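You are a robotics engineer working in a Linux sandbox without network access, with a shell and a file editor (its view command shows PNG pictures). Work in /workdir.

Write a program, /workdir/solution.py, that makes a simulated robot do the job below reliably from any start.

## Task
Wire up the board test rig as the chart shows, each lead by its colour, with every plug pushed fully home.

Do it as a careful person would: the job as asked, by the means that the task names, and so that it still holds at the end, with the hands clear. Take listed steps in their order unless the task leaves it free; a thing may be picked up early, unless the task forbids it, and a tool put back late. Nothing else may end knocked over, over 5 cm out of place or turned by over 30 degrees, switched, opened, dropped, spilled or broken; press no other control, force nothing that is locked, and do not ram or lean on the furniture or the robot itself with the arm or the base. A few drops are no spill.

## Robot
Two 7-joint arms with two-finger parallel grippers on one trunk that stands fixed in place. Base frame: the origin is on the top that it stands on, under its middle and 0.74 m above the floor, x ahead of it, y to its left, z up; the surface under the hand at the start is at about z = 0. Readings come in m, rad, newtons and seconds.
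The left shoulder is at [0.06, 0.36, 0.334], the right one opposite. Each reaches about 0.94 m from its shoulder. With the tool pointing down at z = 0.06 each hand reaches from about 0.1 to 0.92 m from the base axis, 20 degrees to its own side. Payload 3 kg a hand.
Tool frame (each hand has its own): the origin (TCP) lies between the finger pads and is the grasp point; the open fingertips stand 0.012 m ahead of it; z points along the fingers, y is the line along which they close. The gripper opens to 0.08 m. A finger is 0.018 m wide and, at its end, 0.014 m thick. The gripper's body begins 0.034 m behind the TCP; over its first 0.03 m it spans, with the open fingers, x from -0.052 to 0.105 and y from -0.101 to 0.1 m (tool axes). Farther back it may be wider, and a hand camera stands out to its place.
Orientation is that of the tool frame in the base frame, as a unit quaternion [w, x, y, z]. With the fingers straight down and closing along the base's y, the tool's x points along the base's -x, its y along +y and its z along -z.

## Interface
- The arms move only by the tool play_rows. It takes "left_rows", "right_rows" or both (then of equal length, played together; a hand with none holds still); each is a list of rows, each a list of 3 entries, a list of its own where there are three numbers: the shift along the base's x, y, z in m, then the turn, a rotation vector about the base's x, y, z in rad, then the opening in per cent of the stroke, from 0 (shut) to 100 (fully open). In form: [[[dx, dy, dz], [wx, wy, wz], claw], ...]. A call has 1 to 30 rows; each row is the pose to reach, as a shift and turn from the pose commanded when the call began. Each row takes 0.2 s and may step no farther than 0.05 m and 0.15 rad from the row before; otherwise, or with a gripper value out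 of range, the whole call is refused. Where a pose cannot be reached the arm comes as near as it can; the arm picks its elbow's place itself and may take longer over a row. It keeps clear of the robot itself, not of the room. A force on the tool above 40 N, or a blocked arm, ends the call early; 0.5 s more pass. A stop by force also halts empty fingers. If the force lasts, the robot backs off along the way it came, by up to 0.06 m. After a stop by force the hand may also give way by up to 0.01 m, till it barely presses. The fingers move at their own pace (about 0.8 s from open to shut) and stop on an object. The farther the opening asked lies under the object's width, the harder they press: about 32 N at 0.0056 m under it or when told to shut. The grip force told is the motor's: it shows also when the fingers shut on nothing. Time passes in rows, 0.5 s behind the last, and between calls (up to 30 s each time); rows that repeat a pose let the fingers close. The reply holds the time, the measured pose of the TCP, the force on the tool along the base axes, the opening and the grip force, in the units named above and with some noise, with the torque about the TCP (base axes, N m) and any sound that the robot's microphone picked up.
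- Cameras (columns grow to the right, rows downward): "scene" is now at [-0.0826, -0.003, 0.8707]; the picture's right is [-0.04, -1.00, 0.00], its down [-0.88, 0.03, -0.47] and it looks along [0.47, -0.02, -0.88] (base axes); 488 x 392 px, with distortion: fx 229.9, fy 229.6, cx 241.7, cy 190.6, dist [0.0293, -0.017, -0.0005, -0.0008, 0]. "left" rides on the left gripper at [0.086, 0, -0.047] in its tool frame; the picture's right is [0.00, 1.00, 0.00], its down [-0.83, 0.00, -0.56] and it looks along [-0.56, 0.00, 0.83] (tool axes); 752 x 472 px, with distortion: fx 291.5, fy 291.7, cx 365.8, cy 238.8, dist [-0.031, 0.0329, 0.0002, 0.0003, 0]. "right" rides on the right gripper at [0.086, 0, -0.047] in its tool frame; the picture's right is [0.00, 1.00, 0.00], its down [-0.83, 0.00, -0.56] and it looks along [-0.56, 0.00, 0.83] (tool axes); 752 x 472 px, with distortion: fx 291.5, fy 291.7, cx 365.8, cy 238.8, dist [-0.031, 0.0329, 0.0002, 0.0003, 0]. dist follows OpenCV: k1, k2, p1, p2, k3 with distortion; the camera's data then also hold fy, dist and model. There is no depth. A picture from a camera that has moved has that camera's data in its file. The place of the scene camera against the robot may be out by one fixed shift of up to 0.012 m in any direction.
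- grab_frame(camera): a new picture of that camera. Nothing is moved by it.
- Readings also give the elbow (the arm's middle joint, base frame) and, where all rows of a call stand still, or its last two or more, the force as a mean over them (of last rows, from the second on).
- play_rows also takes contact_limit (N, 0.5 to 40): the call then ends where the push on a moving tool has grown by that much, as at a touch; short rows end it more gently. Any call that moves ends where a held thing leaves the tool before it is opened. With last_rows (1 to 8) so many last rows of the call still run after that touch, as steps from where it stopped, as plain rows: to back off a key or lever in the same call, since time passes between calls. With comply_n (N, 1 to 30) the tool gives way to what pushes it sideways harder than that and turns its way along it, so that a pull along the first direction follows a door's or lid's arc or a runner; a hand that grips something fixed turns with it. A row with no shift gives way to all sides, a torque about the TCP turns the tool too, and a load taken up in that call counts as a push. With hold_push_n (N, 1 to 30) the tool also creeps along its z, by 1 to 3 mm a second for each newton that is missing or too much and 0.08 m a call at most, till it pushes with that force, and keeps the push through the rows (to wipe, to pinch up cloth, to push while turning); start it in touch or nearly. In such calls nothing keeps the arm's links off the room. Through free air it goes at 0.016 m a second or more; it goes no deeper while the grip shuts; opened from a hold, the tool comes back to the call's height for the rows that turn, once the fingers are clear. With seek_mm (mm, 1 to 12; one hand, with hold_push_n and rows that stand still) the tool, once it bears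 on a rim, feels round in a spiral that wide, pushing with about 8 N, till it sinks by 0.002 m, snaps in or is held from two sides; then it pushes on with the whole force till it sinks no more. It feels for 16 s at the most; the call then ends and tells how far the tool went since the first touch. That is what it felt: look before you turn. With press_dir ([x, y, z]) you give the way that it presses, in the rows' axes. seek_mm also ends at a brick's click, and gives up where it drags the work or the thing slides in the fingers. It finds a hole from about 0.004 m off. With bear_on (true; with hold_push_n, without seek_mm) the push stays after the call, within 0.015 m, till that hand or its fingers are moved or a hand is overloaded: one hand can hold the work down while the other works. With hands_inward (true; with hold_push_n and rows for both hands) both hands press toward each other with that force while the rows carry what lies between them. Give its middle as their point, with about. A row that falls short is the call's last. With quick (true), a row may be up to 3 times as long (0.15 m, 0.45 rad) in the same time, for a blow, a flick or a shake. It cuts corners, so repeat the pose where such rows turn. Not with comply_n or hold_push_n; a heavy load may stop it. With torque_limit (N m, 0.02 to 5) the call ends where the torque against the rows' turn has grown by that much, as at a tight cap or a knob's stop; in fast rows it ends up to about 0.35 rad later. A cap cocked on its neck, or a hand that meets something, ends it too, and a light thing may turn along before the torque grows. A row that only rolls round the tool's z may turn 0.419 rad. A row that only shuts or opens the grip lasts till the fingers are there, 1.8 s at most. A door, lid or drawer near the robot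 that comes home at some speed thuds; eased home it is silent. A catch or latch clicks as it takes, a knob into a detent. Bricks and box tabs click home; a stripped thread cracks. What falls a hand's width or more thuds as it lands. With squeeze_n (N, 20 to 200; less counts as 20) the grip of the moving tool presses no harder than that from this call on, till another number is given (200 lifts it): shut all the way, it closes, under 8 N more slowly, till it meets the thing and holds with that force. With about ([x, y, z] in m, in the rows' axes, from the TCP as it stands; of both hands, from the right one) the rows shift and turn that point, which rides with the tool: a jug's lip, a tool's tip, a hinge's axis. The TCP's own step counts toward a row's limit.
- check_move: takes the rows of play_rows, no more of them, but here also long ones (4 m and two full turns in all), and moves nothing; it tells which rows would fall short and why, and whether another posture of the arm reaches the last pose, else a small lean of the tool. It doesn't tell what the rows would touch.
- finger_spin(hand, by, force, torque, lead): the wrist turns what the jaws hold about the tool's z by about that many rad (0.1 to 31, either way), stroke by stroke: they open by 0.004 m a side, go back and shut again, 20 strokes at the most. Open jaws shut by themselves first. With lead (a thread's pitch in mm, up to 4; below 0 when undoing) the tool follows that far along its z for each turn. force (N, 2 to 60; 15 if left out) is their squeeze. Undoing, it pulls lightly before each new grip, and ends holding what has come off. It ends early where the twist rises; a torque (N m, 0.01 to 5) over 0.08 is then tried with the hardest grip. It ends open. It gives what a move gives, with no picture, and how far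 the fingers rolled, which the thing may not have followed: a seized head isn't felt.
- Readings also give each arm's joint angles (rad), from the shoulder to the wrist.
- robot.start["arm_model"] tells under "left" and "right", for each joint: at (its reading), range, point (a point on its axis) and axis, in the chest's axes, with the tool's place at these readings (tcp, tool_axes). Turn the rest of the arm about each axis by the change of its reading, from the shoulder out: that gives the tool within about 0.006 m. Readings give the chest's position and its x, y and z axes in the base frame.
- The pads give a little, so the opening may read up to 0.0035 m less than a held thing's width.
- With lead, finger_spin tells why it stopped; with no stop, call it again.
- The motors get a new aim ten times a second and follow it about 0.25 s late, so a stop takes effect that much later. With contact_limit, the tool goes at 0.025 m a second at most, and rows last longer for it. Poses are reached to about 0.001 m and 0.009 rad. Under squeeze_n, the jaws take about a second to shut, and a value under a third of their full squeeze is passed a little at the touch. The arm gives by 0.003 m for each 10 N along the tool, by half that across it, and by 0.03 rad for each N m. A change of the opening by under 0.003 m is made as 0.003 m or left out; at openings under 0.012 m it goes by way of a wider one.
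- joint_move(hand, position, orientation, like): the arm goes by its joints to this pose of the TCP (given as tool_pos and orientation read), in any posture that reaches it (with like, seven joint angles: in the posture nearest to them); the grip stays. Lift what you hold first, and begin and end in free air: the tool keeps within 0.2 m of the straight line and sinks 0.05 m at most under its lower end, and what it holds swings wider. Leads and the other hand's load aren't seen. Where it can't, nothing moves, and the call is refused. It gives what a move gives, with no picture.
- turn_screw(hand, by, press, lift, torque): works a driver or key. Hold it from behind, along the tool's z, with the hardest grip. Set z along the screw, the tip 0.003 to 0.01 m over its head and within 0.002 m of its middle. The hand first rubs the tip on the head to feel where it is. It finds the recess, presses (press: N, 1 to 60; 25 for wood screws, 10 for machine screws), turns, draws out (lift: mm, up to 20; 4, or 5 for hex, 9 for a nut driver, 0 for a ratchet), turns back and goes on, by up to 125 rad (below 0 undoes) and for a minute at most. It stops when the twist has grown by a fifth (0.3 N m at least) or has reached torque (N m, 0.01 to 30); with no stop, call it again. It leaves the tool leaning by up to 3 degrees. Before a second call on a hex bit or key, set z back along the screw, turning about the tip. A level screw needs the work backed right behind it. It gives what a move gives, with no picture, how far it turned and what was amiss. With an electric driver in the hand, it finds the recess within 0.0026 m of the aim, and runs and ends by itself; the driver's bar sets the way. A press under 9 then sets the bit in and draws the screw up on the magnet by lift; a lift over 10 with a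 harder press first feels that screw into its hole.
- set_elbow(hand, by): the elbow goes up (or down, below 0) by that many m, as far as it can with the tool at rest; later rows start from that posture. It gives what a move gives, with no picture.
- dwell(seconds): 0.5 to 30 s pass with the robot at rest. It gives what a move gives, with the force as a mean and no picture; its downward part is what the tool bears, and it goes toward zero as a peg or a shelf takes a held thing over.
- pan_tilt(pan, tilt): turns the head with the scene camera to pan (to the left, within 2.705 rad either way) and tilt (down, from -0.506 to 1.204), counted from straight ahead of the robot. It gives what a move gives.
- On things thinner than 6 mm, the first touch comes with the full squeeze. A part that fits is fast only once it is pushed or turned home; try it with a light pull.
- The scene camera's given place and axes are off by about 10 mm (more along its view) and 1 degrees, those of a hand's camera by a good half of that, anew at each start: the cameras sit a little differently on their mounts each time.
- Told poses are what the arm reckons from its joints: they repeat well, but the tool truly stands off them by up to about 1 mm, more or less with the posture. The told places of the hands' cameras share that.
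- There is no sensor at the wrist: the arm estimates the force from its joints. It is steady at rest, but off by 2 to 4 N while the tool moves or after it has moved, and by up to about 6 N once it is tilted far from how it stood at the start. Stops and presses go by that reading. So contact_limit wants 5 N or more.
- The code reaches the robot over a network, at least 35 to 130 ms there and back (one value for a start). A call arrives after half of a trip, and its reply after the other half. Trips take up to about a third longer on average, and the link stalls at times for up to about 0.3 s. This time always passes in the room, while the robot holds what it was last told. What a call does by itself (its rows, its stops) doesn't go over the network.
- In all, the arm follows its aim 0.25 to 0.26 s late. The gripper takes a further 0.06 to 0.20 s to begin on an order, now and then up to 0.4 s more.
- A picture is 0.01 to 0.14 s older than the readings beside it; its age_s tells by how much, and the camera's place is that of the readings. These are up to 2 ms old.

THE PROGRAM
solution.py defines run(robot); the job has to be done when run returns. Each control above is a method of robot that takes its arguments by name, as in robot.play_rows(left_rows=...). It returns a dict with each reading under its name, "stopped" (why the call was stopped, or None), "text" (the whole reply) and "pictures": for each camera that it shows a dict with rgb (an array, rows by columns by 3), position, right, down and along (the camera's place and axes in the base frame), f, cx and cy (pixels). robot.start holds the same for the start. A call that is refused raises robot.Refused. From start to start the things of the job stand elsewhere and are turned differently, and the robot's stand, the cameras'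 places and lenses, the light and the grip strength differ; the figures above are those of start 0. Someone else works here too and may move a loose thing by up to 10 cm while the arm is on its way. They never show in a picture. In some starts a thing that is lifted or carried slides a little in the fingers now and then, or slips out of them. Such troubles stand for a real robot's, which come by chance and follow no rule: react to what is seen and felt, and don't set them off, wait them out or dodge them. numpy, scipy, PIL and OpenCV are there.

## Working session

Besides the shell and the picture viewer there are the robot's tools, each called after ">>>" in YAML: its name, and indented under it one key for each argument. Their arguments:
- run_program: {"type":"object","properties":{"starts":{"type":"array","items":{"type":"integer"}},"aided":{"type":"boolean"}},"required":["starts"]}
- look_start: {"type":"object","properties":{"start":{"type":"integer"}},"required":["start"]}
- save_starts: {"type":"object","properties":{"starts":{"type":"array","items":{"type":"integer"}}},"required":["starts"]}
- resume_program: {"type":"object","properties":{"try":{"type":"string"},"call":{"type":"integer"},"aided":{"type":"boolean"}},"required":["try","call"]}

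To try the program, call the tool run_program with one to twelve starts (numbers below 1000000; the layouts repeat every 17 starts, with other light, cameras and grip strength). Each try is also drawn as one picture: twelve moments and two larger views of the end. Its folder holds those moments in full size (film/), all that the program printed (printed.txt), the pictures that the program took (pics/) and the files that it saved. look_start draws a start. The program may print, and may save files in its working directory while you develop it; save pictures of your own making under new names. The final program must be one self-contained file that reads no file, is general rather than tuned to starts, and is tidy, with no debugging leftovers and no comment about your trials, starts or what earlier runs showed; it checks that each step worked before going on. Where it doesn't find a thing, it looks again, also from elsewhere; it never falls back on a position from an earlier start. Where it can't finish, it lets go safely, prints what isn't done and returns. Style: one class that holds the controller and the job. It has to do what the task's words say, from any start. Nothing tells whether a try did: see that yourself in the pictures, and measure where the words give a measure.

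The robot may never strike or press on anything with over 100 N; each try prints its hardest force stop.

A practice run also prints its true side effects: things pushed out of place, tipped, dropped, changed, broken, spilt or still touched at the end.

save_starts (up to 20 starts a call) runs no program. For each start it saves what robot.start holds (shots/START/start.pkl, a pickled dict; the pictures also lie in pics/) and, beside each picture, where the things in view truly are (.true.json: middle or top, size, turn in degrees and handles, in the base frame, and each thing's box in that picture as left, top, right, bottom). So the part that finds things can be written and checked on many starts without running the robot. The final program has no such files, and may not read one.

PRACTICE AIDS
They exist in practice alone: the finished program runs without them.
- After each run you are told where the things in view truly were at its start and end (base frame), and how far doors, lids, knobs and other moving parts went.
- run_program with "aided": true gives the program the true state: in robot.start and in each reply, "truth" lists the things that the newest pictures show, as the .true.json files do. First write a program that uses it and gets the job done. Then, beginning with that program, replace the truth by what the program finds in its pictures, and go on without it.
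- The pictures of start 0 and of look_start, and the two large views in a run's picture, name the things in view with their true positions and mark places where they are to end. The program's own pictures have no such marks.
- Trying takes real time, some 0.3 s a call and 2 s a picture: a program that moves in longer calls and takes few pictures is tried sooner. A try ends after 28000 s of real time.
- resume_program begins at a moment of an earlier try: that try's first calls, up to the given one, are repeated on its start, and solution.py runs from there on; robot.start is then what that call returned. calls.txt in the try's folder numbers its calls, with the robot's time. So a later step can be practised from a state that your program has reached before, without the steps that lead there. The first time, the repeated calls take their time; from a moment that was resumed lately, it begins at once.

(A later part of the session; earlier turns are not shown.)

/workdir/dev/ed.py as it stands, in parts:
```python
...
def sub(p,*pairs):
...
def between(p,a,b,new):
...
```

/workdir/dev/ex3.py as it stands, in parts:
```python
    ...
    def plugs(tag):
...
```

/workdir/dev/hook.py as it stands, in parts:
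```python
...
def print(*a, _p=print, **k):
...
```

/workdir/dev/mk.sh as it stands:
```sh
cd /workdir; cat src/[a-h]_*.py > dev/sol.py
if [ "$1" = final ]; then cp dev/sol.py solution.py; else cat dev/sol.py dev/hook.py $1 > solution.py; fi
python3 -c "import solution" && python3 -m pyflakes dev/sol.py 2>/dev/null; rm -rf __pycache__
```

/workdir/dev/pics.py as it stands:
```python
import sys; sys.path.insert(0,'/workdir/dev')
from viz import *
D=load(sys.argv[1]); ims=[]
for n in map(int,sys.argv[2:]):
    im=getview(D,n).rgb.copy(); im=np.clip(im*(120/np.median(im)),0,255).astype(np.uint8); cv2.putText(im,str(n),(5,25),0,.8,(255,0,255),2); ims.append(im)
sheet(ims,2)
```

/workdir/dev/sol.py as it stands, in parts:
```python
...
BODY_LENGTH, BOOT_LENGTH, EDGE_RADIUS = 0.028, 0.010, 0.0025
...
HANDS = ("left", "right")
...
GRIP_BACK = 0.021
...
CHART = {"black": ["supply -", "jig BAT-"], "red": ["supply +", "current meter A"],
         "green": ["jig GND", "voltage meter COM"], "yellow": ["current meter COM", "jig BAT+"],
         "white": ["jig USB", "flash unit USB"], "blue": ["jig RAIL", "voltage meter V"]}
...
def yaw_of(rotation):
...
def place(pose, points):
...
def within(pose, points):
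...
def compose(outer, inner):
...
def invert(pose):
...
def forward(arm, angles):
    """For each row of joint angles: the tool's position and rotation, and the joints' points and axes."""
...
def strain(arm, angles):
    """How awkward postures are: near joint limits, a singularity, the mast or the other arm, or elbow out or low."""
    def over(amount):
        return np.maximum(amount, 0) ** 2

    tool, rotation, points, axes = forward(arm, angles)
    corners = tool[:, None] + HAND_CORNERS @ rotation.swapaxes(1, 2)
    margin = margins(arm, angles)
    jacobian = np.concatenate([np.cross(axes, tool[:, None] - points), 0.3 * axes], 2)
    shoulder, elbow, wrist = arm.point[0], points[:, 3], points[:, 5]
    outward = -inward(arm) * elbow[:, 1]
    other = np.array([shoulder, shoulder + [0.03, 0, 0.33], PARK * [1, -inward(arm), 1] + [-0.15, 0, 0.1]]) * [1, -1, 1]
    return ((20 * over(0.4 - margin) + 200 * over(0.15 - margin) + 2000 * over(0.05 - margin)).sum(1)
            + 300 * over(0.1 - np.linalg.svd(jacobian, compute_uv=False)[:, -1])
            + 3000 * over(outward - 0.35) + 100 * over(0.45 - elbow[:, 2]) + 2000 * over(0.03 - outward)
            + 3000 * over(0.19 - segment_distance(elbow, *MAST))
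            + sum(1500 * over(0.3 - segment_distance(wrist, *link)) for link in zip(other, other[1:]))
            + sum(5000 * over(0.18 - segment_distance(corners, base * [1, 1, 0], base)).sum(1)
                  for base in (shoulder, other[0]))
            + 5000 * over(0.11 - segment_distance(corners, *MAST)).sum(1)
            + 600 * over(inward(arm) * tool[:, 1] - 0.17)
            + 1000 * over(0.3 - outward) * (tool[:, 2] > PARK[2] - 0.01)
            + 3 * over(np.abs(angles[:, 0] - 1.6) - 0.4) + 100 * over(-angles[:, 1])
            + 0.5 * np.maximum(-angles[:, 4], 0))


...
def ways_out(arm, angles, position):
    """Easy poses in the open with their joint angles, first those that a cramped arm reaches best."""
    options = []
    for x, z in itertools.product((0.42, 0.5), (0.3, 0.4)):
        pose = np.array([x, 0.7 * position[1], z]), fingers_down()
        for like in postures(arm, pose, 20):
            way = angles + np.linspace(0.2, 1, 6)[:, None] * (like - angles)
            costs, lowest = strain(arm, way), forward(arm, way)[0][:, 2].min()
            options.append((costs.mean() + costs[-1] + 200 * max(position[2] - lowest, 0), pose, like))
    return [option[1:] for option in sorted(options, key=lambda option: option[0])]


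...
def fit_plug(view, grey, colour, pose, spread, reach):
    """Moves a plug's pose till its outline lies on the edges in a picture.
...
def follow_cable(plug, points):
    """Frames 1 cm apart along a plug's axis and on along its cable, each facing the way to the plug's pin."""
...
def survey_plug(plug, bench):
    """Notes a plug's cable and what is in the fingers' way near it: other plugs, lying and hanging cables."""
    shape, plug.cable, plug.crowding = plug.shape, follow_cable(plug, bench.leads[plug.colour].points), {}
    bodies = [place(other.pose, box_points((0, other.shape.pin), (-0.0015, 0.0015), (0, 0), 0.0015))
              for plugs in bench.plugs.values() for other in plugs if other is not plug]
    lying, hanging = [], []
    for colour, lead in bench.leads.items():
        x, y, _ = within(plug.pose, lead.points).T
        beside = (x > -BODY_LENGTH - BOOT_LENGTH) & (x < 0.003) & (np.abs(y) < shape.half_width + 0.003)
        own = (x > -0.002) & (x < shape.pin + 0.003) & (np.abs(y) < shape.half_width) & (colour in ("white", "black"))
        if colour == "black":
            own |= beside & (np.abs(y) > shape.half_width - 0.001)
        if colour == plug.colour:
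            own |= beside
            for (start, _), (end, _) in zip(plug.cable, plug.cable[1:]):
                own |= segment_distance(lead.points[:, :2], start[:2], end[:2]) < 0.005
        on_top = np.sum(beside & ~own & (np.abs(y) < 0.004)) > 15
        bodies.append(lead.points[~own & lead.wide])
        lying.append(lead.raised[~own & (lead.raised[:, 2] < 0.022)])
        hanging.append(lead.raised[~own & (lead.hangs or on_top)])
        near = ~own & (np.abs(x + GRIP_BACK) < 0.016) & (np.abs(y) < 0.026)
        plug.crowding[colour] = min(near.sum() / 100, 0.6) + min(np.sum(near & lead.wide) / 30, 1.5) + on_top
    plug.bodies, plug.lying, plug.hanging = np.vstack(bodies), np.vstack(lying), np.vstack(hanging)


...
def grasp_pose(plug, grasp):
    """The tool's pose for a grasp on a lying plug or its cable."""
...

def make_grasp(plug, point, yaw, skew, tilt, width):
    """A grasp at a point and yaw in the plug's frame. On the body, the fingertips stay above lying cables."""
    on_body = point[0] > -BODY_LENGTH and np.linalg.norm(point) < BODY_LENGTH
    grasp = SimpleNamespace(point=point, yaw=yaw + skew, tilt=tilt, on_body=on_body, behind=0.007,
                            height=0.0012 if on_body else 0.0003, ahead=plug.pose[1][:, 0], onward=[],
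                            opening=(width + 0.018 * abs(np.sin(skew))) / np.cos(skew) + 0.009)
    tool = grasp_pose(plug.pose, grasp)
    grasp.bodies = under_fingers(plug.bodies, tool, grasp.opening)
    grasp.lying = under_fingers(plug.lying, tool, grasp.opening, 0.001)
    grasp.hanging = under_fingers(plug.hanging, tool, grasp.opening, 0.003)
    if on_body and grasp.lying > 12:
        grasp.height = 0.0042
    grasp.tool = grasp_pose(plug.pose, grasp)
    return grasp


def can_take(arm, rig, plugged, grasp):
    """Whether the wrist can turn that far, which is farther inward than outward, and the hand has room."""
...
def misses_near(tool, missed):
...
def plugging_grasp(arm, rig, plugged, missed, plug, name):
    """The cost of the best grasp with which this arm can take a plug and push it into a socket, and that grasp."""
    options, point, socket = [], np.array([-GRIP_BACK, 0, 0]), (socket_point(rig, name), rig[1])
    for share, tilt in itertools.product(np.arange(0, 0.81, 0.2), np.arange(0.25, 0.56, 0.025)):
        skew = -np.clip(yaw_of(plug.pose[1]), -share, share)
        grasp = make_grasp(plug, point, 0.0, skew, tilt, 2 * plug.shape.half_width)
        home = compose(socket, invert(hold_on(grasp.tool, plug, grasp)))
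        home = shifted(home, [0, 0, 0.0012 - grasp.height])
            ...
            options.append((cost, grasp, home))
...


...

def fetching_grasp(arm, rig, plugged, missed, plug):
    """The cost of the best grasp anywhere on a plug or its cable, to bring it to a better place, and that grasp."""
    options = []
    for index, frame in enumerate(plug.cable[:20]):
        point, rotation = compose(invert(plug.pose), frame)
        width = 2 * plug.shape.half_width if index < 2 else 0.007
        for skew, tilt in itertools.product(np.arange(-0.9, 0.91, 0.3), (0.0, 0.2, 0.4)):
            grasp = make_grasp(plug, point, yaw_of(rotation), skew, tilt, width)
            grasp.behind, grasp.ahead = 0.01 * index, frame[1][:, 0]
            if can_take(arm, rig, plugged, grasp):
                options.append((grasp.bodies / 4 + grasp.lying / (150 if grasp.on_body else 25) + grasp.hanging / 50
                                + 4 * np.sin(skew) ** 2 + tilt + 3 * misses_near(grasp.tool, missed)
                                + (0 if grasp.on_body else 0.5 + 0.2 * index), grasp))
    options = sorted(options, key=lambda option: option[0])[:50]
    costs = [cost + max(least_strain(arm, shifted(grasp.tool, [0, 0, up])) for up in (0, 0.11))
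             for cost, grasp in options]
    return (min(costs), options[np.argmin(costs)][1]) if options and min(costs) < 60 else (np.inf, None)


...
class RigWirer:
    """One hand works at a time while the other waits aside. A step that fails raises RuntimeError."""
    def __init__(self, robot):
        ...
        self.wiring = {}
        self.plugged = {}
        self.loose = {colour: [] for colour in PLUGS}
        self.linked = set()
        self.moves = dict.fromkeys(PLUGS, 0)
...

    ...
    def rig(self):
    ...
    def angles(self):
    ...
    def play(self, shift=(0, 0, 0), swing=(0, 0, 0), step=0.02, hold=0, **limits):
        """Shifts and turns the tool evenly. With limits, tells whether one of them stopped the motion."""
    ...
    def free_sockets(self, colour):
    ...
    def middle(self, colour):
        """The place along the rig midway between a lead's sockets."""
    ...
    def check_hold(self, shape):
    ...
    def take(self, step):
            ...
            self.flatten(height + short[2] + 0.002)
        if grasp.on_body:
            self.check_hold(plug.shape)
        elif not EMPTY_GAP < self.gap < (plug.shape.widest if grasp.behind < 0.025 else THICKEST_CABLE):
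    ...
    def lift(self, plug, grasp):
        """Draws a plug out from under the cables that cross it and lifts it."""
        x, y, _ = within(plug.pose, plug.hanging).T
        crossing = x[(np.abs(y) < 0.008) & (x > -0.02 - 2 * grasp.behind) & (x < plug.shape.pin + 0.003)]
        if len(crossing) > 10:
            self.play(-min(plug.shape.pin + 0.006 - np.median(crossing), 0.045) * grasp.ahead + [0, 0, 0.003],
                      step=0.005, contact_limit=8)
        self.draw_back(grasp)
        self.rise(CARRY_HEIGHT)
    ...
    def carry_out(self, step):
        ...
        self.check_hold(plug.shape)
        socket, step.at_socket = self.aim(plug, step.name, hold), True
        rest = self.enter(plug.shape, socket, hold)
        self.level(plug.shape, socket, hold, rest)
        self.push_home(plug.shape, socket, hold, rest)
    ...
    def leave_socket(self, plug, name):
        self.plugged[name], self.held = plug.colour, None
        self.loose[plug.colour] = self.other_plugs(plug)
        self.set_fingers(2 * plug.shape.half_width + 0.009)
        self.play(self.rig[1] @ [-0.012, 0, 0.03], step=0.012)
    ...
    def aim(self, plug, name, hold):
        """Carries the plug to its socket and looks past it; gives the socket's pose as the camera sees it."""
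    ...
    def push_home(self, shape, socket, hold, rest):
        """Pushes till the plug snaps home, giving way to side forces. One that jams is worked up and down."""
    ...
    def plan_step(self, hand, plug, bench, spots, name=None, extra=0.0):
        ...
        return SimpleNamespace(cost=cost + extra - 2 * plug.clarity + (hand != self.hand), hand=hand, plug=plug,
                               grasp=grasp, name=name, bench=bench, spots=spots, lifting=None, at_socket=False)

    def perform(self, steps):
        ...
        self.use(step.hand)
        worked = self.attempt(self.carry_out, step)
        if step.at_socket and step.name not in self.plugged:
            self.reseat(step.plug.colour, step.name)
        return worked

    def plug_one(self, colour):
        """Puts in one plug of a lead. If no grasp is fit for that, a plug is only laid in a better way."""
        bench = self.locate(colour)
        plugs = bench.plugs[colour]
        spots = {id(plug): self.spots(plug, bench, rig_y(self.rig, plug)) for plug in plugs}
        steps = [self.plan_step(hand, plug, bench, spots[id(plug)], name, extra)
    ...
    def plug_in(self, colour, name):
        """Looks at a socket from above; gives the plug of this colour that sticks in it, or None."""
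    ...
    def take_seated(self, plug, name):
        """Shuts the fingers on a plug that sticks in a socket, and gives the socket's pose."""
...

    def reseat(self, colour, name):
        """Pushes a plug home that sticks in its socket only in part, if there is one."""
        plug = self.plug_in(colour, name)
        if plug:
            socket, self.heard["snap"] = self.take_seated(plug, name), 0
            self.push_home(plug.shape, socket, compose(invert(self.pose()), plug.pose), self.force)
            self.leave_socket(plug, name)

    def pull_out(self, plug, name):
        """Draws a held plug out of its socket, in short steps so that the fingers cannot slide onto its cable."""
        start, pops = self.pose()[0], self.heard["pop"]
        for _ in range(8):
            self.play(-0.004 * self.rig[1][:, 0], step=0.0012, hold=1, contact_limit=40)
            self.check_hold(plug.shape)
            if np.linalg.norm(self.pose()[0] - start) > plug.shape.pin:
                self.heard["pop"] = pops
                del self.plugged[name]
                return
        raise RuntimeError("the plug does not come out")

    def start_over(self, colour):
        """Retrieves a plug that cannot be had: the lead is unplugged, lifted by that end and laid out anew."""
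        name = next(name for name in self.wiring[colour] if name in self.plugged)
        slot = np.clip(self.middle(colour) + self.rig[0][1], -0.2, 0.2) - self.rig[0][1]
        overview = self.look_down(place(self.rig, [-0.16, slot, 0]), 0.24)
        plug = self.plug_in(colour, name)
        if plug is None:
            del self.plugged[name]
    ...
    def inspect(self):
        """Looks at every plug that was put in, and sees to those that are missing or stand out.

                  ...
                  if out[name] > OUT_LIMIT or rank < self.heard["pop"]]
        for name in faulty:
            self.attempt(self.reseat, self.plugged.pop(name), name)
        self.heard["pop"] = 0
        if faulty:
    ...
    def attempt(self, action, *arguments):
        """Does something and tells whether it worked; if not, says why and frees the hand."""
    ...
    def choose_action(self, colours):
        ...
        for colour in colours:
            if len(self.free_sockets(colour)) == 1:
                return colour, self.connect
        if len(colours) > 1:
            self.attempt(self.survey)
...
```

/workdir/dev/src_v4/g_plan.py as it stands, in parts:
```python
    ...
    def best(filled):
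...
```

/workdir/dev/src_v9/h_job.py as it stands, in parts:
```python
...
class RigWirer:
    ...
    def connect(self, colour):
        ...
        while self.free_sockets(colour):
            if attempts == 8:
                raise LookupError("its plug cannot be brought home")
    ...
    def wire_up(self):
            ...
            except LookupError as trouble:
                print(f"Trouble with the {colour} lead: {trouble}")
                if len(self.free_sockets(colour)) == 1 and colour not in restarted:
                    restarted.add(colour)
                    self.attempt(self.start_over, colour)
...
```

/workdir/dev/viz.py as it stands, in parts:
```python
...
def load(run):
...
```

```bash
cd /workdir; cat > /tmp/e1.py <<'E'
import sys; sys.path.insert(0,'/workdir/dev')
from ed import *
sub('src/c_kin.py',
("+ 0.5 * np.maximum(-angles[:, 4], 0))", "+ 0.5 * np.maximum(-angles[:, 4], 0) + 30 * over(-1.3 - angles[:, 4]))"),
('''    """Easy poses in the open with their joint angles, first those that a cramped arm reaches best."""''',
 '''    """Easy poses in the open with their joint angles, first those that a cramped arm reaches best.

    On its way there, the hand should neither sink nor swing out toward the chart.
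    """'''),
('''            costs, lowest = strain(arm, way), forward(arm, way)[0][:, 2].min()
            options.append((costs.mean() + costs[-1] + 200 * max(position[2] - lowest, 0), pose, like))
''','''            costs, (xs, _, zs) = strain(arm, way), forward(arm, way)[0].T
            astray = 200 * max(position[2] - zs.min(), 0) + 10000 * max(xs.max() - 0.51, 0)
            options.append((costs.mean() + costs[-1] + astray, pose, like))
'''))
between('src/g_plan.py','def make_grasp(','    tool = grasp_pose(plug.pose, grasp)\n    grasp.bodies','''def make_grasp(plug, point, yaw, behind, skew, tilt):
    """A grasp at a point and yaw in the plug's frame, which lies that far along the lead behind the body's middle.

    On the body, the fingertips stay above lying cables.
    """
    on_body = abs(behind) < 0.015
    width = 0.007 if behind > 0.015 else 2 * plug.shape.half_width - 0.004 * (not on_body)
    grasp = SimpleNamespace(point=point, yaw=yaw + skew, tilt=tilt, on_body=on_body, behind=max(behind, 0),
                            height=0.0012 if on_body else 0.0003, ahead=plug.pose[1][:, 0], onward=[],
                            opening=(width + 0.018 * abs(np.sin(skew))) / np.cos(skew) + 0.009)
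''')
sub('src/g_plan.py',
("make_grasp(plug, point, 0.0, skew, tilt, 2 * plug.shape.half_width)","make_grasp(plug, point, 0.0, GRIP_BACK - BODY_LENGTH / 2, skew, tilt)"))
between('src/g_plan.py','def fetching_grasp(','    options = sorted(options, key=lambda option: option[0])[:50]','''def fetching_grasp(arm, rig, plugged, missed, plug):
    """The cost of the best grasp on a plug, its pin or its cable, to bring it to a better place, and that grasp.

    Where the cable runs alongside that of the lead's other plug, a grasp would take both.
    """
    options, fronts = [], [(place(plug.pose, [x, 0, 0]), plug.cable[0][1]) for x in (0.01, -0.003)]
    for index, frame in enumerate(fronts + plug.cable[:20], -len(fronts)):
        point, rotation = compose(invert(plug.pose), frame)
        doubled = index > 1 and any(np.linalg.norm(frame[0] - other) < 0.009 for other, _ in plug.other_cable)
        cost = 6 * doubled + (0.5 + 0.2 * index if index > 1 else 0.8 * max(-index, 0))
        for skew, tilt in itertools.product(np.arange(-0.9, 0.91, 0.3), (0.0, 0.2, 0.4)):
            grasp = make_grasp(plug, point, yaw_of(rotation), 0.01 * index, skew, tilt)
            grasp.ahead = frame[1][:, 0]
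            if can_take(arm, rig, plugged, grasp):
                options.append((cost + grasp.bodies / 4 + grasp.lying / (150 if grasp.on_body else 25)
                                + grasp.hanging / 50 + 4 * np.sin(skew) ** 2 + tilt
                                + 3 * misses_near(grasp.tool, missed), grasp))
''')
sub('src/f_plug.py',
('''    shape, plug.cable, plug.crowding = plug.shape, follow_cable(plug, bench.leads[plug.colour].points), {}
''','''    shape, points, plug.crowding = plug.shape, bench.leads[plug.colour].points, {}
    plug.cable = follow_cable(plug, points)
    plug.other_cable = [frame for other in bench.plugs[plug.colour] if other is not plug
                        for frame in follow_cable(other, points)]
'''))
sub('src/h_job.py',
('''        self.plugged = {}
        self.loose''','''        self.plugged = {}
        self.doubtful = set()
        self.loose'''),
('''        if grasp.on_body:
            pose, fits = fit_plug(''','''        if grasp.behind < 0.015:
            pose, fits = fit_plug('''),
('''        """Draws a plug out from under the cables that cross it and lifts it."""
        x, y, _ = within(plug.pose, plug.hanging).T
        crossing = x[(np.abs(y) < 0.008) & (x > -0.02 - 2 * grasp.behind) & (x < plug.shape.pin + 0.003)]
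        if len(crossing) > 10:
            self.play(-min(plug.shape.pin + 0.006 - np.median(crossing), 0.045) * grasp.ahead + [0, 0, 0.003],
                      step=0.005, contact_limit=8)
''','''        """Draws a plug out from under the cables that cross it or that its pin could scoop up, and lifts it."""
        tip, way = plug.shape.pin + 0.008, 0.0
        for points, rear in ((plug.hanging, -0.02 - 2 * grasp.behind), (plug.lying, -0.002)):
            x, y, _ = within(plug.pose, points).T
            crossing = x[(np.abs(y) < 0.009) & (x > rear) & (x < tip)]
            if len(crossing) > 10:
                way = max(way, min(tip + 0.004 - np.median(crossing), 0.045))
        if way:
            self.play(-way * grasp.ahead + [0, 0, 0.003], step=0.005, contact_limit=8)
'''),
('''        socket, step.at_socket = self.aim(plug, step.name, hold), True
''','''        socket = self.aim(plug, step.name, hold)
        self.doubtful.add(step.name)
'''),
('''        self.plugged[name], self.held = plug.colour, None
''','''        self.plugged[name], self.held = plug.colour, None
        self.doubtful.discard(name)
'''),
("spots=spots, lifting=None, at_socket=False)","spots=spots, lifting=None)"),
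('''        worked = self.attempt(self.carry_out, step)
        if step.at_socket and step.name not in self.plugged:
            self.reseat(step.plug.colour, step.name)
        return worked
''','''        return self.attempt(self.carry_out, step)
'''),
('''        """Puts in one plug of a lead. If no grasp is fit for that, a plug is only laid in a better way."""
''','''        """Puts in one plug of a lead. If no grasp is fit for that, a plug is only laid in a better way."""
        for name in self.doubtful.intersection(self.wiring[colour]):
            return self.reseat(colour, name)
'''))
between('src/h_job.py','    def reseat(','    def start_over(','''    def reseat(self, colour, name):
        """Sees to a socket in which a plug may stick only in part: that plug is pushed home or else drawn out."""
        plug = self.plug_in(colour, name)
        if plug is None:
            return self.doubtful.discard(name)
        socket, self.heard["snap"] = self.take_seated(plug, name), 0
        try:
            self.push_home(plug.shape, socket, compose(invert(self.pose()), plug.pose), self.force)
        except RuntimeError:
            self.pull_out(plug, name)
            raise
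        self.leave_socket(plug, name)

    def pull_out(self, plug, name):
        """Draws a held plug out of its socket, in short steps so that the fingers cannot slide onto its cable."""
        start, pops = self.pose()[0], self.heard["pop"]
        self.plugged.pop(name, None)
        self.doubtful.add(name)
        for _ in range(9):
            self.play(-0.004 * self.rig[1][:, 0], step=0.0012, hold=1, contact_limit=40)
            self.check_hold(plug.shape)
            if np.linalg.norm(self.pose()[0] - start) > plug.shape.pin:
                self.heard["pop"] = pops
                return self.doubtful.discard(name)
        raise RuntimeError("the plug does not come out")

''')
sub('src/h_job.py',
('''        """Looks at every plug that was put in, and sees to those that are missing or stand out.''',
 '''        """Looks at every plug that was put in, and strikes off those that are missing or stand out.'''),
('''        for name in faulty:
            self.attempt(self.reseat, self.plugged.pop(name), name)
''','''        self.plugged = {name: colour for name, colour in self.plugged.items() if name not in faulty}
        self.doubtful.update(faulty)
'''),
('''            if len(self.free_sockets(colour)) == 1:
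                return colour, self.connect
''','''            if len(self.free_sockets(colour)) == 1 or self.doubtful.intersection(self.wiring[colour]):
                return colour, self.connect
'''))
E
python3 /tmp/e1.py && sh dev/mk.sh && cd dev && python3 t100.py | head -6; python3 t100.py | tail -5; awk 'length>120' sol.py
```

```text
Traceback (most recent call last):
  File "/tmp/e1.py", line 3, in <module>
    sub('src/c_kin.py',
    ~~~^^^^^^^^^^^^^^^^
  File "/workdir/dev/ed.py", line 4, in sub
    s=open(p).read()
      ~~~~^^^
FileNotFoundError: [Errno 2] No such file or directory: 'src/c_kin.py'
python3.13: can't open file '/workdir/t100.py': [Errno 2] No such file or directory
awk: fatal: cannot open file `sol.py' for reading: No such file or directory
```

```bash
cd /workdir; cat dev/ed.py; sed -i "s#'src/#'#g" /tmp/e1.py; python3 /tmp/e1.py && sh dev/mk.sh && cd dev && python3 t100.py > /tmp/o.txt; head -6 /tmp/o.txt; tail -5 /tmp/o.txt; awk 'length>120' /workdir/dev/sol.py
```

```text
import os
os.chdir('/workdir/src')
def sub(p,*pairs):
    s=open(p).read()
    for a,b in pairs:
        assert s.count(a)==1,(p,a,s.count(a)); s=s.replace(a,b)
    open(p,'w').write(s)
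def between(p,a,b,new):
    s=open(p).read(); i=s.index(a); j=s.index(b,i) if b else len(s); open(p,'w').write(s[:i]+new+s[j:])
[ 0.42 -0.15  0.3 ] [ 2.48  0.8  -2.07  2.49  0.74  1.22 -0.06] maxx 0.5 0.54 0.47 z 0.19
[ 0.42 -0.15  0.3 ] [ 1.12 -0.43 -0.58  2.53 -0.28  0.99  0.74] maxx 0.5 0.54 0.46 z 0.32
[ 0.42 -0.15  0.3 ] [-1.55  0.67  2.15  2.5  -0.61  1.13  1.01] maxx 0.49 0.54 0.45 z 0.18
[ 0.5  -0.15  0.4 ] [-1.22  0.81  2.    2.09 -0.72  1.49  1.01] maxx 0.51 0.57 0.5 z 0.25
[ 0.5  -0.15  0.3 ] [-1.19 -1.17  1.28  2.23  1.08  1.54 -0.33] maxx 0.5 0.52 0.5 z 0.41
[ 0.5  -0.15  0.3 ] [ 2.48  0.3  -2.09  2.31  0.31  1.    0.21] maxx 0.54 0.58 0.52 z 0.23
0 [ 1.64  0.44 -0.82  2.83  2.22  0.46 -2.38] 1.2758208493643262
0.046 [ 1.86  0.18 -1.06  2.89  2.03  0.26 -2.28] 1.8114482634608522
0.08 [ 1.3  -0.09 -0.52  2.96  1.76  0.04 -2.07] 5.884669096383938
0.11 [ 1.9   0.23 -1.81  2.91 -1.81 -0.46  0.89] 13.399911992021098
0.12 [ 1.98  0.27 -1.89  2.89 -1.87 -0.51  0.97] 16.596107615844897
```

```bash
cd /workdir; cat > /tmp/e2.py <<'E'
import sys; sys.path.insert(0,'/workdir/dev')
from ed import *
sub('h_job.py',
("if attempts == 8:","if attempts == 10:"),
('''                print(f"Trouble with the {colour} lead: {trouble}")
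''','''                print(f"Trouble with the {colour} lead: {trouble}")
                self.doubtful.update(self.free_sockets(colour))
'''))
E
python3 /tmp/e2.py; sh dev/mk.sh; cat dev/res.py; cat /tmp/body.py
```

```text
# usage: res.py RUN call body.py  -> /tmp/ex.py (state of the run at that call + the experiment's body)
import sys; sys.path.insert(0,'/workdir/dev')
from viz import *
import re
run,call=sys.argv[1],int(sys.argv[2]); D=load(run)
st=[l for l in D['log'] if l['f']=='call' and l['n']<=call][-1]
plugged={}
T=open(glob.glob('/workdir/runs/'+run)[0]+'/notes.txt').read(); T=T[:T.index('   #%d '%call)]
for blk in T.split('> carry_out')[1:]:
    m=re.match(r' \(PLUG \w <(\w+) .*?> >(.*?) <at',blk)
    if m and 'snap' in blk.replace('not snap',''): plugged[m.group(2)]=m.group(1)
L=lambda d:'{'+', '.join('%r: tuple(map(np.array, %r))'%(k,[np.asarray(x).tolist() for x in v]) for k,v in d.items())+'}'
s=f'''
def _exp(self):
    self.wiring = CHART; self.hand = {st['hand']!r}; self.plugged = {plugged!r}
    self.rigs = {L(D['rigs'])}
    self.nominal = {L(D['nominal'])}
    self.mount_error = {{k: np.array(v) for k, v in { {k:v.tolist() for k,v in D['error'].items()}!r}.items()}}
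'''+''.join('    '+l for l in open(sys.argv[3]))+'''RigWirer.run = _exp
_i = RigWirer.__init__
def _init(self, robot):
    robot.start = dict(robot.start, pictures={h: dict(right=[1, 0, 0], down=[0, 1, 0], along=[0, 0, 1], position=[0, 0, 0]) for h in HANDS}); _i(self, robot)
RigWirer.__init__ = _init
'''
open('/tmp/ex.py','w').write(s); print(st['hand'],plugged)
if self.state['clock'] > 1400:
    self.plugged = {n: c for c in CHART for n in CHART[c] if n != 'current meter COM'}
self.loose['yellow'] = [laid_plug(np.array([0.463, -0.022, 0]))]
for _ in range(2):
    self.wire_up()
    if self.attempt(self.inspect) and not any(map(self.free_sockets, self.wiring)):
        break
self.attempt(self.park)
```

```bash
cd /workdir/dev; cat > res2.py <<'E'
# usage: res2.py RUN:call:body ...  -> /tmp/ex.py for several resumes, told apart by the clock
import sys; sys.path.insert(0,'/workdir/dev')
from viz import *
import re
out='\n_CASES = {}\n'
for k,arg in enumerate(sys.argv[1:]):
    run,call,body=arg.split(':',2); call=int(call); D=load(run)
    st=[l for l in D['log'] if l['f']=='call' and l['n']<=call][-1]; call=st['n']
    plugged={}
    T=open(glob.glob('/workdir/runs/'+run)[0]+'/notes.txt').read(); T=T[:T.index('   #%d '%call)]
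    for blk in T.split('> carry_out')[1:]:
        m=re.match(r' \(PLUG \w <(\w+) .*?> >(.*?) <at',blk)
        if m and 'snap' in blk.replace('not snap',''): plugged[m.group(2)]=m.group(1)
    L=lambda d:'{'+', '.join('%r: tuple(map(np.array, %r))'%(k,[np.asarray(x).tolist() for x in v]) for k,v in d.items())+'}'
    out+=f'''
def _exp(self):
    self.wiring = CHART; self.hand = {st['hand']!r}; self.plugged = {plugged!r}
    self.rigs = {L(D['rigs'])}
    self.nominal = {L(D['nominal'])}
    self.mount_error = {{k: np.array(v) for k, v in { {k:v.tolist() for k,v in D['error'].items()}!r}.items()}}
    {body}
_CASES[{st['state']['clock']}] = _exp
'''
    print(run,'resume call',call-T.count('REFUSED'),'clock',st['state']['clock'],st['hand'],len(plugged))
out+='''RigWirer.run = lambda self: _CASES[min(_CASES, key=lambda t: abs(t - self.state['clock']))](self)
_i = RigWirer.__init__
def _init(self, robot):
    robot.start = dict(robot.start, pictures={h: dict(right=[1, 0, 0], down=[0, 1, 0], along=[0, 0, 1], position=[0, 0, 0]) for h in HANDS}); _i(self, robot)
RigWirer.__init__ = _init
'''
open('/tmp/ex.py','w').write(out)
E
python3 res2.py "035_start101:467:self.loose['yellow']=[laid_plug(np.array([.378,-.04,0]))]; self.connect('yellow')" "035_start91:497:self.loose['white']=[laid_plug(np.array([.35,.075,0]))]; self.connect('white')" "035_start92:388:self.loose['green']=[laid_plug(np.array([.376,.113,0]))]; self.connect('green'); self.wire_up(); self.attempt(self.inspect)" "035_start92:446:self.doubtful={'jig GND'}; self.loose['green']=[laid_plug(np.array([.376,.113,0]))]; self.connect('green')"; cd ..; sh dev/mk.sh /tmp/ex.py; for r in 101:467 91:497 92:388 92:446; do grep -E "^ *${r#*:}[ :.]" runs/035_start${r%:*}/calls.txt | cut -c1-100; done; head -3 runs/035_start92/calls.txt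 | cut -c1-150
```

```text
035_start101 resume call 450 clock 982.3 right 6
035_start91 resume call 497 clock 1073.5 right 6
035_start92 resume call 388 clock 833.5 left 4
035_start92 resume call 446 clock 935.2 left 4
467 1019.1 s play_rows
497 1073.5 s joint_move
388 833.5 s joint_move
446 935.2 s play_rows
1 3.4 s play_rows
2 5.3 s joint_move
3 9.4 s joint_move
```

>>> resume_program:
  try: "035_start101"
  call: 450
  aided: true

```text
start 101: the program ran to its end; ended at 1078 s after 56 calls; force stops 0; side effects: none; picture: runs/036_start101/film.png
truly, at the start (base frame, m): black rig lead middle [0.24, 0.087, 0.003]; black test plug middle [0.322, 0.173, 0.006], turned -54.0 degrees; black test plug middle [0.347, 0.14, 0.006], turned -54.0 degrees; red rig lead middle [0.268, -0.001, 0.003]; red test plug middle [0.361, 0.076, 0.006], turned -61.0 degrees; red test plug middle [0.382, 0.039, 0.006], turned -61.0 degrees; green rig lead middle [0.257, -0.081, 0.003]; green test plug middle [0.354, -0.011, 0.006], turned -64.0 degrees; green test plug middle [0.372, -0.049, 0.006], turned -64.0 degrees; yellow rig lead middle [0.321, -0.162, 0.003]; yellow test plug middle [0.431, -0.114, 0.006], turned -76.0 degrees; yellow test plug middle [0.441, -0.155, 0.006], turned -76.0 degrees; white rig lead middle [0.263, -0.238, 0.002]; white test plug middle [0.38, -0.247, 0.005], turned -104.0 degrees; white test plug middle [0.369, -0.287, 0.005], turned -104.0 degrees; blue rig lead middle [0.321, -0.333, 0.003]
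truly, at the end (base frame, m): black rig lead middle [0.267, 0.274, 0.003]; black test plug middle [0.382, 0.317, 0.006], turned -75.0 degrees; black test plug middle [0.383, 0.266, 0.006], turned -87.0 degrees; red rig lead middle [0.354, 0.146, 0.021]; red test plug middle [0.458, 0.083, 0.04], turned -90.0 degrees; red test plug middle [0.457, 0.211, 0.04], turned -90.0 degrees; green rig lead middle [0.363, -0.229, 0.026]; green test plug middle [0.458, -0.154, 0.04], turned -90.0 degrees; green test plug middle [0.457, -0.285, 0.04], turned -90.0 degrees; yellow rig lead middle [0.344, -0.04, 0.025]; yellow test plug middle [0.457, 0.011, 0.04], turned 89.0 degrees; yellow test plug middle [0.457, -0.046, 0.04], turned -90.0 degrees; white rig lead middle [0.349, -0.278, 0.019]; white test plug middle [0.455, -0.19, 0.04], turned -90.0 degrees; white test plug middle [0.454, -0.357, 0.04], turned -91.0 degrees; blue rig lead middle [0.275, -0.408, 0.003]
plugged 8 t 1077.5 calls 56
```

>>> resume_program:
  try: "035_start91"
  call: 497
  aided: true

```text
start 91: the program ran to its end; ended at 1415 s after 151 calls; force stops 1, the hardest at 40 N; side effects: none; picture: runs/037_start91/film.png
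truly, at the start (base frame, m): black rig lead middle [0.25, 0.238, 0.003]; black test plug middle [0.346, 0.309, 0.006], turned -62.0 degrees; black test plug middle [0.364, 0.272, 0.006], turned -68.0 degrees; red rig lead middle [0.24, 0.177, 0.004]; red test plug middle [0.36, 0.179, 0.006], turned -98.0 degrees; red test plug middle [0.354, 0.138, 0.006], turned -99.0 degrees; green rig lead middle [0.26, 0.057, 0.003]; green test plug middle [0.372, 0.097, 0.006], turned -80.0 degrees; green test plug middle [0.379, 0.055, 0.006], turned -80.0 degrees; yellow rig lead middle [0.281, -0.091, 0.004]; yellow test plug middle [0.393, -0.044, 0.006], turned -81.0 degrees; yellow test plug middle [0.401, -0.085, 0.006], turned -77.0 degrees; white rig lead middle [0.27, -0.099, 0.004]; white test plug middle [0.379, -0.144, 0.005], turned -126.0 degrees; white test plug middle [0.355, -0.179, 0.005], turned -119.0 degrees; blue rig lead middle [0.312, -0.27, 0.003]
truly, at the end (base frame, m): black rig lead middle [0.267, 0.37, 0.003]; black test plug middle [0.382, 0.416, 0.006], turned -74.0 degrees; black test plug middle [0.383, 0.366, 0.006], turned -85.0 degrees; red rig lead middle [0.354, 0.247, 0.021]; red test plug middle [0.457, 0.183, 0.04], turned -90.0 degrees; red test plug middle [0.458, 0.311, 0.04], turned -91.0 degrees; green rig lead middle [0.356, -0.119, 0.022]; green test plug middle [0.457, -0.054, 0.04], turned -90.0 degrees; yellow rig lead middle [0.262, 0.128, 0.018]; yellow test plug middle [0.352, 0.153, 0.006], turned -96.0 degrees; yellow test plug middle [0.383, 0.067, 0.006], turned 73.0 degrees; white rig lead middle [0.211, 0.126, 0.01]; white test plug middle [0.312, 0.175, 0.008], turned -63.0 degrees; white test plug middle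 [0.32, 0.138, 0.009], turned -99.0 degrees; blue rig lead middle [0.267, -0.316, 0.003]
Trace ~~~~~~~~~~~~~~~~~~~~~~~~~~~~~~~~~~~~~~~~^^^^^^
  File "solution.py", line 1973, in _exp
    self.loose['white']=[laid_plug(np.array([.35,.075,0]))]; self.connect('white')
                                                             ~~~~~~~~~~~~^^^^^^^^^
  File "solution.py", line 1816, in connect
    raise LookupError("its plug cannot be brought home")
LookupError: its plug cannot be brought home

plugged 6 t 1414.5 calls 151
```

>>> resume_program:
  try: "035_start92"
  call: 446
  aided: true

```text
start 92: the program ran to its end; ended at 1200 s after 135 calls; force stops 3, the hardest at 43 N; side effects: none; picture: runs/038_start92/film.png
truly, at the start (base frame, m): black rig lead middle [0.26, 0.248, 0.003]; black test plug middle [0.362, 0.311, 0.006], turned -68.0 degrees; black test plug middle [0.377, 0.272, 0.006], turned -68.0 degrees; red rig lead middle [0.325, 0.109, 0.003]; red test plug middle [0.429, 0.163, 0.006], turned -74.0 degrees; red test plug middle [0.445, 0.129, 0.006], turned -76.0 degrees; green rig lead middle [0.236, 0.075, 0.003]; green test plug middle [0.353, 0.052, 0.006], turned -112.0 degrees; green test plug middle [0.34, 0.013, 0.006], turned -110.0 degrees; yellow rig lead middle [0.281, -0.106, 0.003]; yellow test plug middle [0.38, -0.037, 0.006], turned -63.0 degrees; yellow test plug middle [0.396, -0.076, 0.006], turned -70.0 degrees; white rig lead middle [0.25, -0.171, 0.003]; white test plug middle [0.355, -0.141, 0.005], turned -85.0 degrees; white test plug middle [0.374, -0.175, 0.005], turned -85.0 degrees; blue rig lead middle [0.294, -0.288, 0.003]
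truly, at the end (base frame, m): black rig lead middle [0.266, 0.369, 0.003]; black test plug middle [0.381, 0.415, 0.006], turned -71.0 degrees; black test plug middle [0.381, 0.367, 0.006], turned -84.0 degrees; red rig lead middle [0.346, 0.259, 0.026]; red test plug middle [0.458, 0.183, 0.04], turned 113.0 degrees; red test plug middle [0.458, 0.311, 0.04], turned 91.0 degrees; green rig lead middle [0.356, -0.116, 0.02]; green test plug middle [0.458, -0.185, 0.04], turned -90.0 degrees; green test plug middle [0.458, -0.054, 0.04], turned -90.0 degrees; yellow rig lead middle [0.337, -0.034, 0.007]; yellow test plug middle [0.403, 0.099, 0.006], turned -40.0 degrees; yellow test plug middle [0.417, -0.012, 0.007], turned -1.0 degrees; white rig lead middle [0.348, -0.174, 0.02]; white test plug middle [0.455, -0.091, 0.04], turned -88.0 degrees; white test plug middle [0.455, -0.257, 0.04], turned -91.0 degrees; blue test plug middle [0.382, -0.313, 0.006], turned -95.0 degrees
plugged 6 t 1200.4 calls 135
```

```bash
cd /workdir; for r in 036_start101 037_start91 038_start92; do echo == $r; grep -E '^(PRINT|> carry_out|= next_action|> start_over|> reseat|> inspect|> pull_out|= locate)|limit at' runs/$r/notes.txt | sed 's/  */ /g' | cut -c1-190 | head -50; done
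```

```text
== 036_start101
= locate <black [381. 266.9 5.2] yaw 3 c1.64> <yellow [371.4 61.7 5.9] yaw 34 c1.88> <yellow [390.4 27.9 6.2] yaw 5 c1.71>
> carry_out (PLUG r <yellow [371.4 61.7 5.9] yaw 34 c1.88> >jig BAT+ <at [-21. 0.] yaw 0.0 tilt 0.25 b0 l0 h0> land None cost -2.6)
= locate <yellow [387. 40.5 6.7] yaw -25 c1.89>
> carry_out (PLUG r <yellow [387. 40.5 6.7] yaw -25 c1.89> >current meter COM <at [-21. 0.] yaw 0.0 tilt 0.28 b0 l0 h0> land None cost -2.9)
== 037_start91
= locate <black [382.7 366.4 5.5] yaw 3 c1.85> <white [292. 197.7 5.5] yaw 80 c1.64>
> carry_out (FETCH r <white [292. 197.7 5.5] yaw 80 c1.64> >149 <at [-93.7 -1.1] yaw -0.0 tilt 0.00 b0 l23 h9> land None cost 1.0)
= locate <white [375.7 176.3 6.7] yaw 22 c1.95> <white [374.5 135.9 6.8] yaw -4 c1.78>
> carry_out (PLUG r <white [375.7 176.3 6.7] yaw 22 c1.95> >jig USB <at [-21. 0.] yaw 0.0 tilt 0.28 b0 l9 h179> land None cost 2.2)
PRINT Trouble: something lies under the hand
= locate <white [375. 176.4 6.7] yaw 25 c1.90> <white [374.4 136.5 6.4] yaw -7 c1.69>
> carry_out (PLUG r <white [375. 176.4 6.7] yaw 25 c1.90> >jig USB <at [-21. 0.] yaw 0.0 tilt 0.28 b0 l10 h204> land None cost 2.7)
PRINT Trouble: something lies under the hand
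= locate <white [375.1 176.4 6.8] yaw 25 c1.90> <white [374.6 136.6 6.7] yaw -7 c1.71>
> carry_out (PLUG r <white [374.6 136.6 6.7] yaw -7 c1.71> >jig USB <at [-21. 0.] yaw 0.1 tilt 0.28 b4 l37 h146> land None cost 3.5)
PRINT Trouble: something lies under the hand
= locate <white [378. 180.5 6.7] yaw 26 c1.93> <white [378.7 137.6 6.2] yaw -11 c1.81>
> carry_out (PLUG r <white [378.7 137.6 6.2] yaw -11 c1.81> >jig USB <at [-21. 0.] yaw 0.0 tilt 0.28 b0 l2 h257> land None cost 3.3)
PRINT Trouble: something lies under the hand
= locate <black [381.9 365.9 4.6] yaw 5 c1.61> <white [376.7 181.2 6.7] yaw 26 c1.93> <white [379.5 139.5 5.7] yaw -10 c1.70>
> carry_out (FETCH r <white [379.5 139.5 5.7] yaw -10 c1.70> >133 <at [-83.6 1.1] yaw 0.0 tilt 0.00 b0 l6 h32> land None cost 1.6)
= locate <black [382.5 364.6 5.9] yaw -4 c1.10> <white [339.9 164.5 6.3] yaw 31 c1.95> <white [342.2 126.8 7.2] yaw -14 c1.79>
> carry_out (PLUG r <white [339.9 164.5 6.3] yaw 31 c1.95> >jig USB <at [-21. 0.] yaw 0.0 tilt 0.28 b0 l147 h179> land None cost 3.0)
PRINT Trouble: something lies under the hand
= locate <white [339.8 164.5 6.5] yaw 31 c1.95> <white [342.4 125.8 6.5] yaw -13 c1.78>
> carry_out (PLUG r <white [339.8 164.5 6.5] yaw 31 c1.95> >jig USB <at [-21. 0.] yaw 0.0 tilt 0.28 b0 l147 h182> land None cost 3.1)
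PRINT Trouble: something lies under the hand
= locate <white [340.6 164.3 6.5] yaw 32 c1.94> <white [342.5 125.4 6.6] yaw -13 c1.79>
> carry_out (FETCH r <white [340.6 164.3 6.5] yaw 32 c1.94> >185 <at [10. 0.] yaw -0.0 tilt 0.20 b0 l0 h4> land None cost -0.3)
= locate <black [382.9 364.2 6.2] yaw -5 c1.21> <white [306.7 179. 7.4] yaw 23 c1.87> <white [320.1 143.9 7.5] yaw -17 c1.67>
> carry_out (PLUG r <white [306.7 179. 7.4] yaw 23 c1.87> >jig USB <at [-21. 0.] yaw 0.0 tilt 0.28 b0 l134 h137> land None cost 2.6)
PRINT Trouble: something lies under the hand
== 038_start92
> reseat (green, jig GND)
 #25 play_ l t978 [ 1.9 1. -2.1] -> [448.3 -53.9 47. ] F [ 0.3 0.2 -0.1] g11.2 q STOP stopped in row 4 (left hand): the force on the tool passed its limit at 41 N (the readings are from afte
 #29 play_ l t984 [2.5 1.2 0.1] -> [448.3 -53.8 46.9] F [0.4 0.7 0.3] g11.2 q STOP stopped in row 2 (left hand): the force on the tool passed its limit at 40 N (the readings are from after t
> pull_out (<green [453.7 -54. 40.4] yaw -0 c1.00 out 3.3>, jig GND)
 #41 play_ l t1004 [-4. -0. -0.] -> [448.1 -53.9 49.9] F [-0.2 -0.2 0. ] g10.9 q STOP stopped in row 4 (left hand): the force on the tool passed its limit at 43 N (the readings are from afte
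PRINT Trouble: the plug does not snap home
= locate <green [380.3 -47.4 7.8] yaw -0 c2.00> <green [374.7 105.2 5.4] yaw 39 c1.90> <yellow [414.3 -12.6 8. ] yaw 83 c1.96> <yellow [395.7 93.3 5.3] yaw 57 c1.93>
> carry_out (PLUG l <green [380.3 -47.4 7.8] yaw -0 c2.00> >jig GND <at [-21. 0.] yaw 0.0 tilt 0.25 b0 l82 h0> land None cost -2.0)
= locate <green [374.3 104.2 7.4] yaw 41 c1.97> <yellow [395.7 92.9 5.5] yaw 51 c1.93> <yellow [414.8 -13.5 6. ] yaw 82 c1.87>
> carry_out (FETCH l <green [374.3 104.2 7.4] yaw 41 c1.97> >104 <at [-44. -0.1] yaw 0.0 tilt 0.00 b0 l0 h0> land None cost -1.8)
= locate <green [326.8 121.4 6.4] yaw 56 c1.87> <yellow [396. 93.2 5. ] yaw 50 c1.95> <yellow [414.9 -13.5 5.1] yaw 81 c1.89>
> carry_out (PLUG r <green [326.8 121.4 6.4] yaw 56 c1.87> >voltage meter COM <at [-21. 0.] yaw 0.0 tilt 0.28 b0 l0 h0> land None cost -1.2)
```

```bash
cd /workdir; awk '/^> carry_out \(PLUG/{c++} c==1||c==5' runs/037_start91/notes.txt | sed 's/  */ /g' | cut -c1-170 | head -48; grep -B1 -E '^= (look_down|fit)' runs/037_start91/notes.txt | grep PIC | tr -d '\n '; grep 'limit at' runs/037_start91/notes.txt | cut -c1-200
```

```text
> carry_out (PLUG r <white [375.7 176.3 6.7] yaw 22 c1.95> >jig USB <at [-21. 0.] yaw 0.0 tilt 0.28 b0 l9 h179> land None cost 2.2)
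> approach (<white [375.7 176.3 6.7] yaw 22 c1.95>, <at [-21. 0.] yaw 0.0 tilt 0.28 b0 l9 h179>)
 #32 joint r t1154 -> [400.3 163.7 140.6] F [ 2. 1.6 -0.1] g15.0 q [ 1.7 0.6 -0.7 1.9 0.6 0.8 0.4] 
 #33 joint r t1155 -> [368.5 174.1 134.6] F [ 0.1 -0.4 0.7] g15.0 q [ 2. 0.7 -0.9 2.1 0.8 0.5 0.2] 
 #34 play_ r t1156 [ 0.7 -0.5 -73.4] -> [369.9 173. 61.4] F [ 0.8 -0.1 -0.6] g0.0 q 
 #35 PIC
= fit [388.6 181.6 6.6] e[-0.2 0.2 22.4] -> [388.1 182.5 6.1] e[-0.3 5.9 24.1] 64/64
= sweep_start [-2.9 6.9 0. ]
 #36 play_ r t1157 [-3.7 7.9 -0.9] -> [366.1 180.9 60.4] F [ 2.1 -0.5 -1.1] g0.0 q 
 #37 play_ r t1159 [ 0.1 0. -31.9] -> [365.9 180.7 28.9] F [ 1.2 -1.2 0.7] g0.0 q 
 #38 play_ r t1160 [ 3.2 -6.7 -0.4] -> [370. 174.3 28. ] F [ 1.3 -0.1 0.5] g0.0 q 
 #39 play_ r t1162 [0. 0. 0.] -> [369.9 174.4 28. ] F [ 1.5 -0.1 0.6] g25.0 q 
= approach [369.1 174. 15.2] e[ 180. 15.8 -155.9]
 truth [(array([374., 176., 7.]), 24.0, 81), (array([373., 136., 10.]), -5.0, 69)]
 #40 play_ r t1164 [ -0.8 -0.4 -10.8] -> [369.1 174.1 24.5] F [ 1.1 -1.1 1.5] g25.0 q STOP stopped in row 5 (right hand): the force on the tool changed by as much as was 
!! carry_out RuntimeError('something lies under the hand')
PRINT Trouble: something lies under the hand
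> let_go ()
 #41 play_ r t1173 [ 0. 0. 225.5] -> [369.1 173.5 250.2] F [ 1.1 -1. -0.5] g25.0 q [ 2.2 0.5 -1.2 2.1 0.5 0.7 0.3] 
> locate (white)
 #42 joint r t1175 -> [440. 156.4 149.7] F [0.7 0.1 1.8] g25.0 q [ 1.5 0.8 -0.8 1.6 0.8 1.3 0.4] 
 #43 PIC
= look_down <white [375. 176.4 6.7] yaw 25 c1.90> <white [374.4 136.5 6.4] yaw -7 c1.69>
= locate <white [375. 176.4 6.7] yaw 25 c1.90> <white [374.4 136.5 6.4] yaw -7 c1.69>
> carry_out (PLUG r <white [339.9 164.5 6.3] yaw 31 c1.95> >jig USB <at [-21. 0.] yaw 0.0 tilt 0.28 b0 l147 h179> land None cost 3.0)
> approach (<white [339.9 164.5 6.3] yaw 31 c1.95>, <at [-21. 0.] yaw 0.0 tilt 0.28 b0 l147 h179>)
 #102 joint r t1307 -> [348.9 160.4 137.1] F [ 1.5 -0.8 0. ] g15.0 q [ 2. 0.6 -0.9 2.1 0.7 0.6 0.2] 
 #103 joint r t1308 -> [333.8 161.4 134.7] F [ 1.4 0.5 -0.2] g15.0 q [ 2.1 0.6 -0.9 2.2 0.7 0.4 0.1] 
 #104 play_ r t1309 [ 0.1 -0.5 -70.5] -> [333.5 160. 63.8] F [-0.4 -1.2 0.9] g0.0 q 
 #105 PIC
= fit [352. 171.6 6.3] e[-0.2 -0.1 30.6] -> [351.4 171.8 6.3] e[-0.4 4.4 31.3] 63/63
= sweep_start [-5.7 13.9 0. ]
 #106 play_ r t1310 [-5.7 14.7 -3.3] -> [328.5 175.4 61. ] F [ 0.5 -1.4 0.6] g0.0 q 
 #107 play_ r t1312 [ -0.7 -0.7 -32.5] -> [328.4 174. 28.3] F [ 1. -0.5 0.6] g0.0 q 
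 #108 play_ r t1314 [ 5.1 -13.1 0.2] -> [332.8 161.1 29.1] F [0.3 0.9 0.4] g0.0 q 
 #109 play_ r t1315 [0. 0. 0.] -> [332.8 161.1 29. ] F [0.5 0.8 0.6] g25.0 q 
= approach [333.5 160.9 18.2] e[-180. 15.8 -148.7]
 truth [(array([338., 164., 7.]), 32.0, 82), (array([340., 127., 9.]), -16.0, 75)]
 #110 play_ r t1317 [ 0.7 -0.2 -10.8] -> [333.6 161.5 21.3] F [-2.5 -0.2 5.8] g25.0 q 
!! carry_out RuntimeError('something lies under the hand')
PRINT Trouble: something lies under the hand
> let_go ()
 #111 play_ r t1327 [ 0. 0. 228.7] -> [333.3 160.8 246.5] F [ 1.6 -0.9 -1.1] g25.0 q [ 2.4 0.4 -1.3 2.2 0.5 0.6 0.3] 
> locate (white)
 #112 joint r t1329 -> [405.9 145.9 149.7] F [0.7 0.1 1.6] g25.0 q [ 1.5 0.7 -0.7 1.7 0.7 1.3 0.5] 
 #113 PIC
= look_down <white [339.8 164.5 6.5] yaw 31 c1.95> <white [342.4 125.8 6.5] yaw -13 c1.78>
= locate <white [339.8 164.5 6.5] yaw 31 c1.95> <white [342.4 125.8 6.5] yaw -13 c1.78>
#2PIC#4PIC#31PIC#35PIC#43PIC#47PIC#55PIC#58PIC#66PIC#69PIC#77PIC#101PIC#105PIC#113PIC#117PIC#125PIC#129PIC#141PIC#145PIC
```

```bash
cd /workdir; python3 dev/pics.py 037_start91 2 31 101 141
```

```text
(no output)
```

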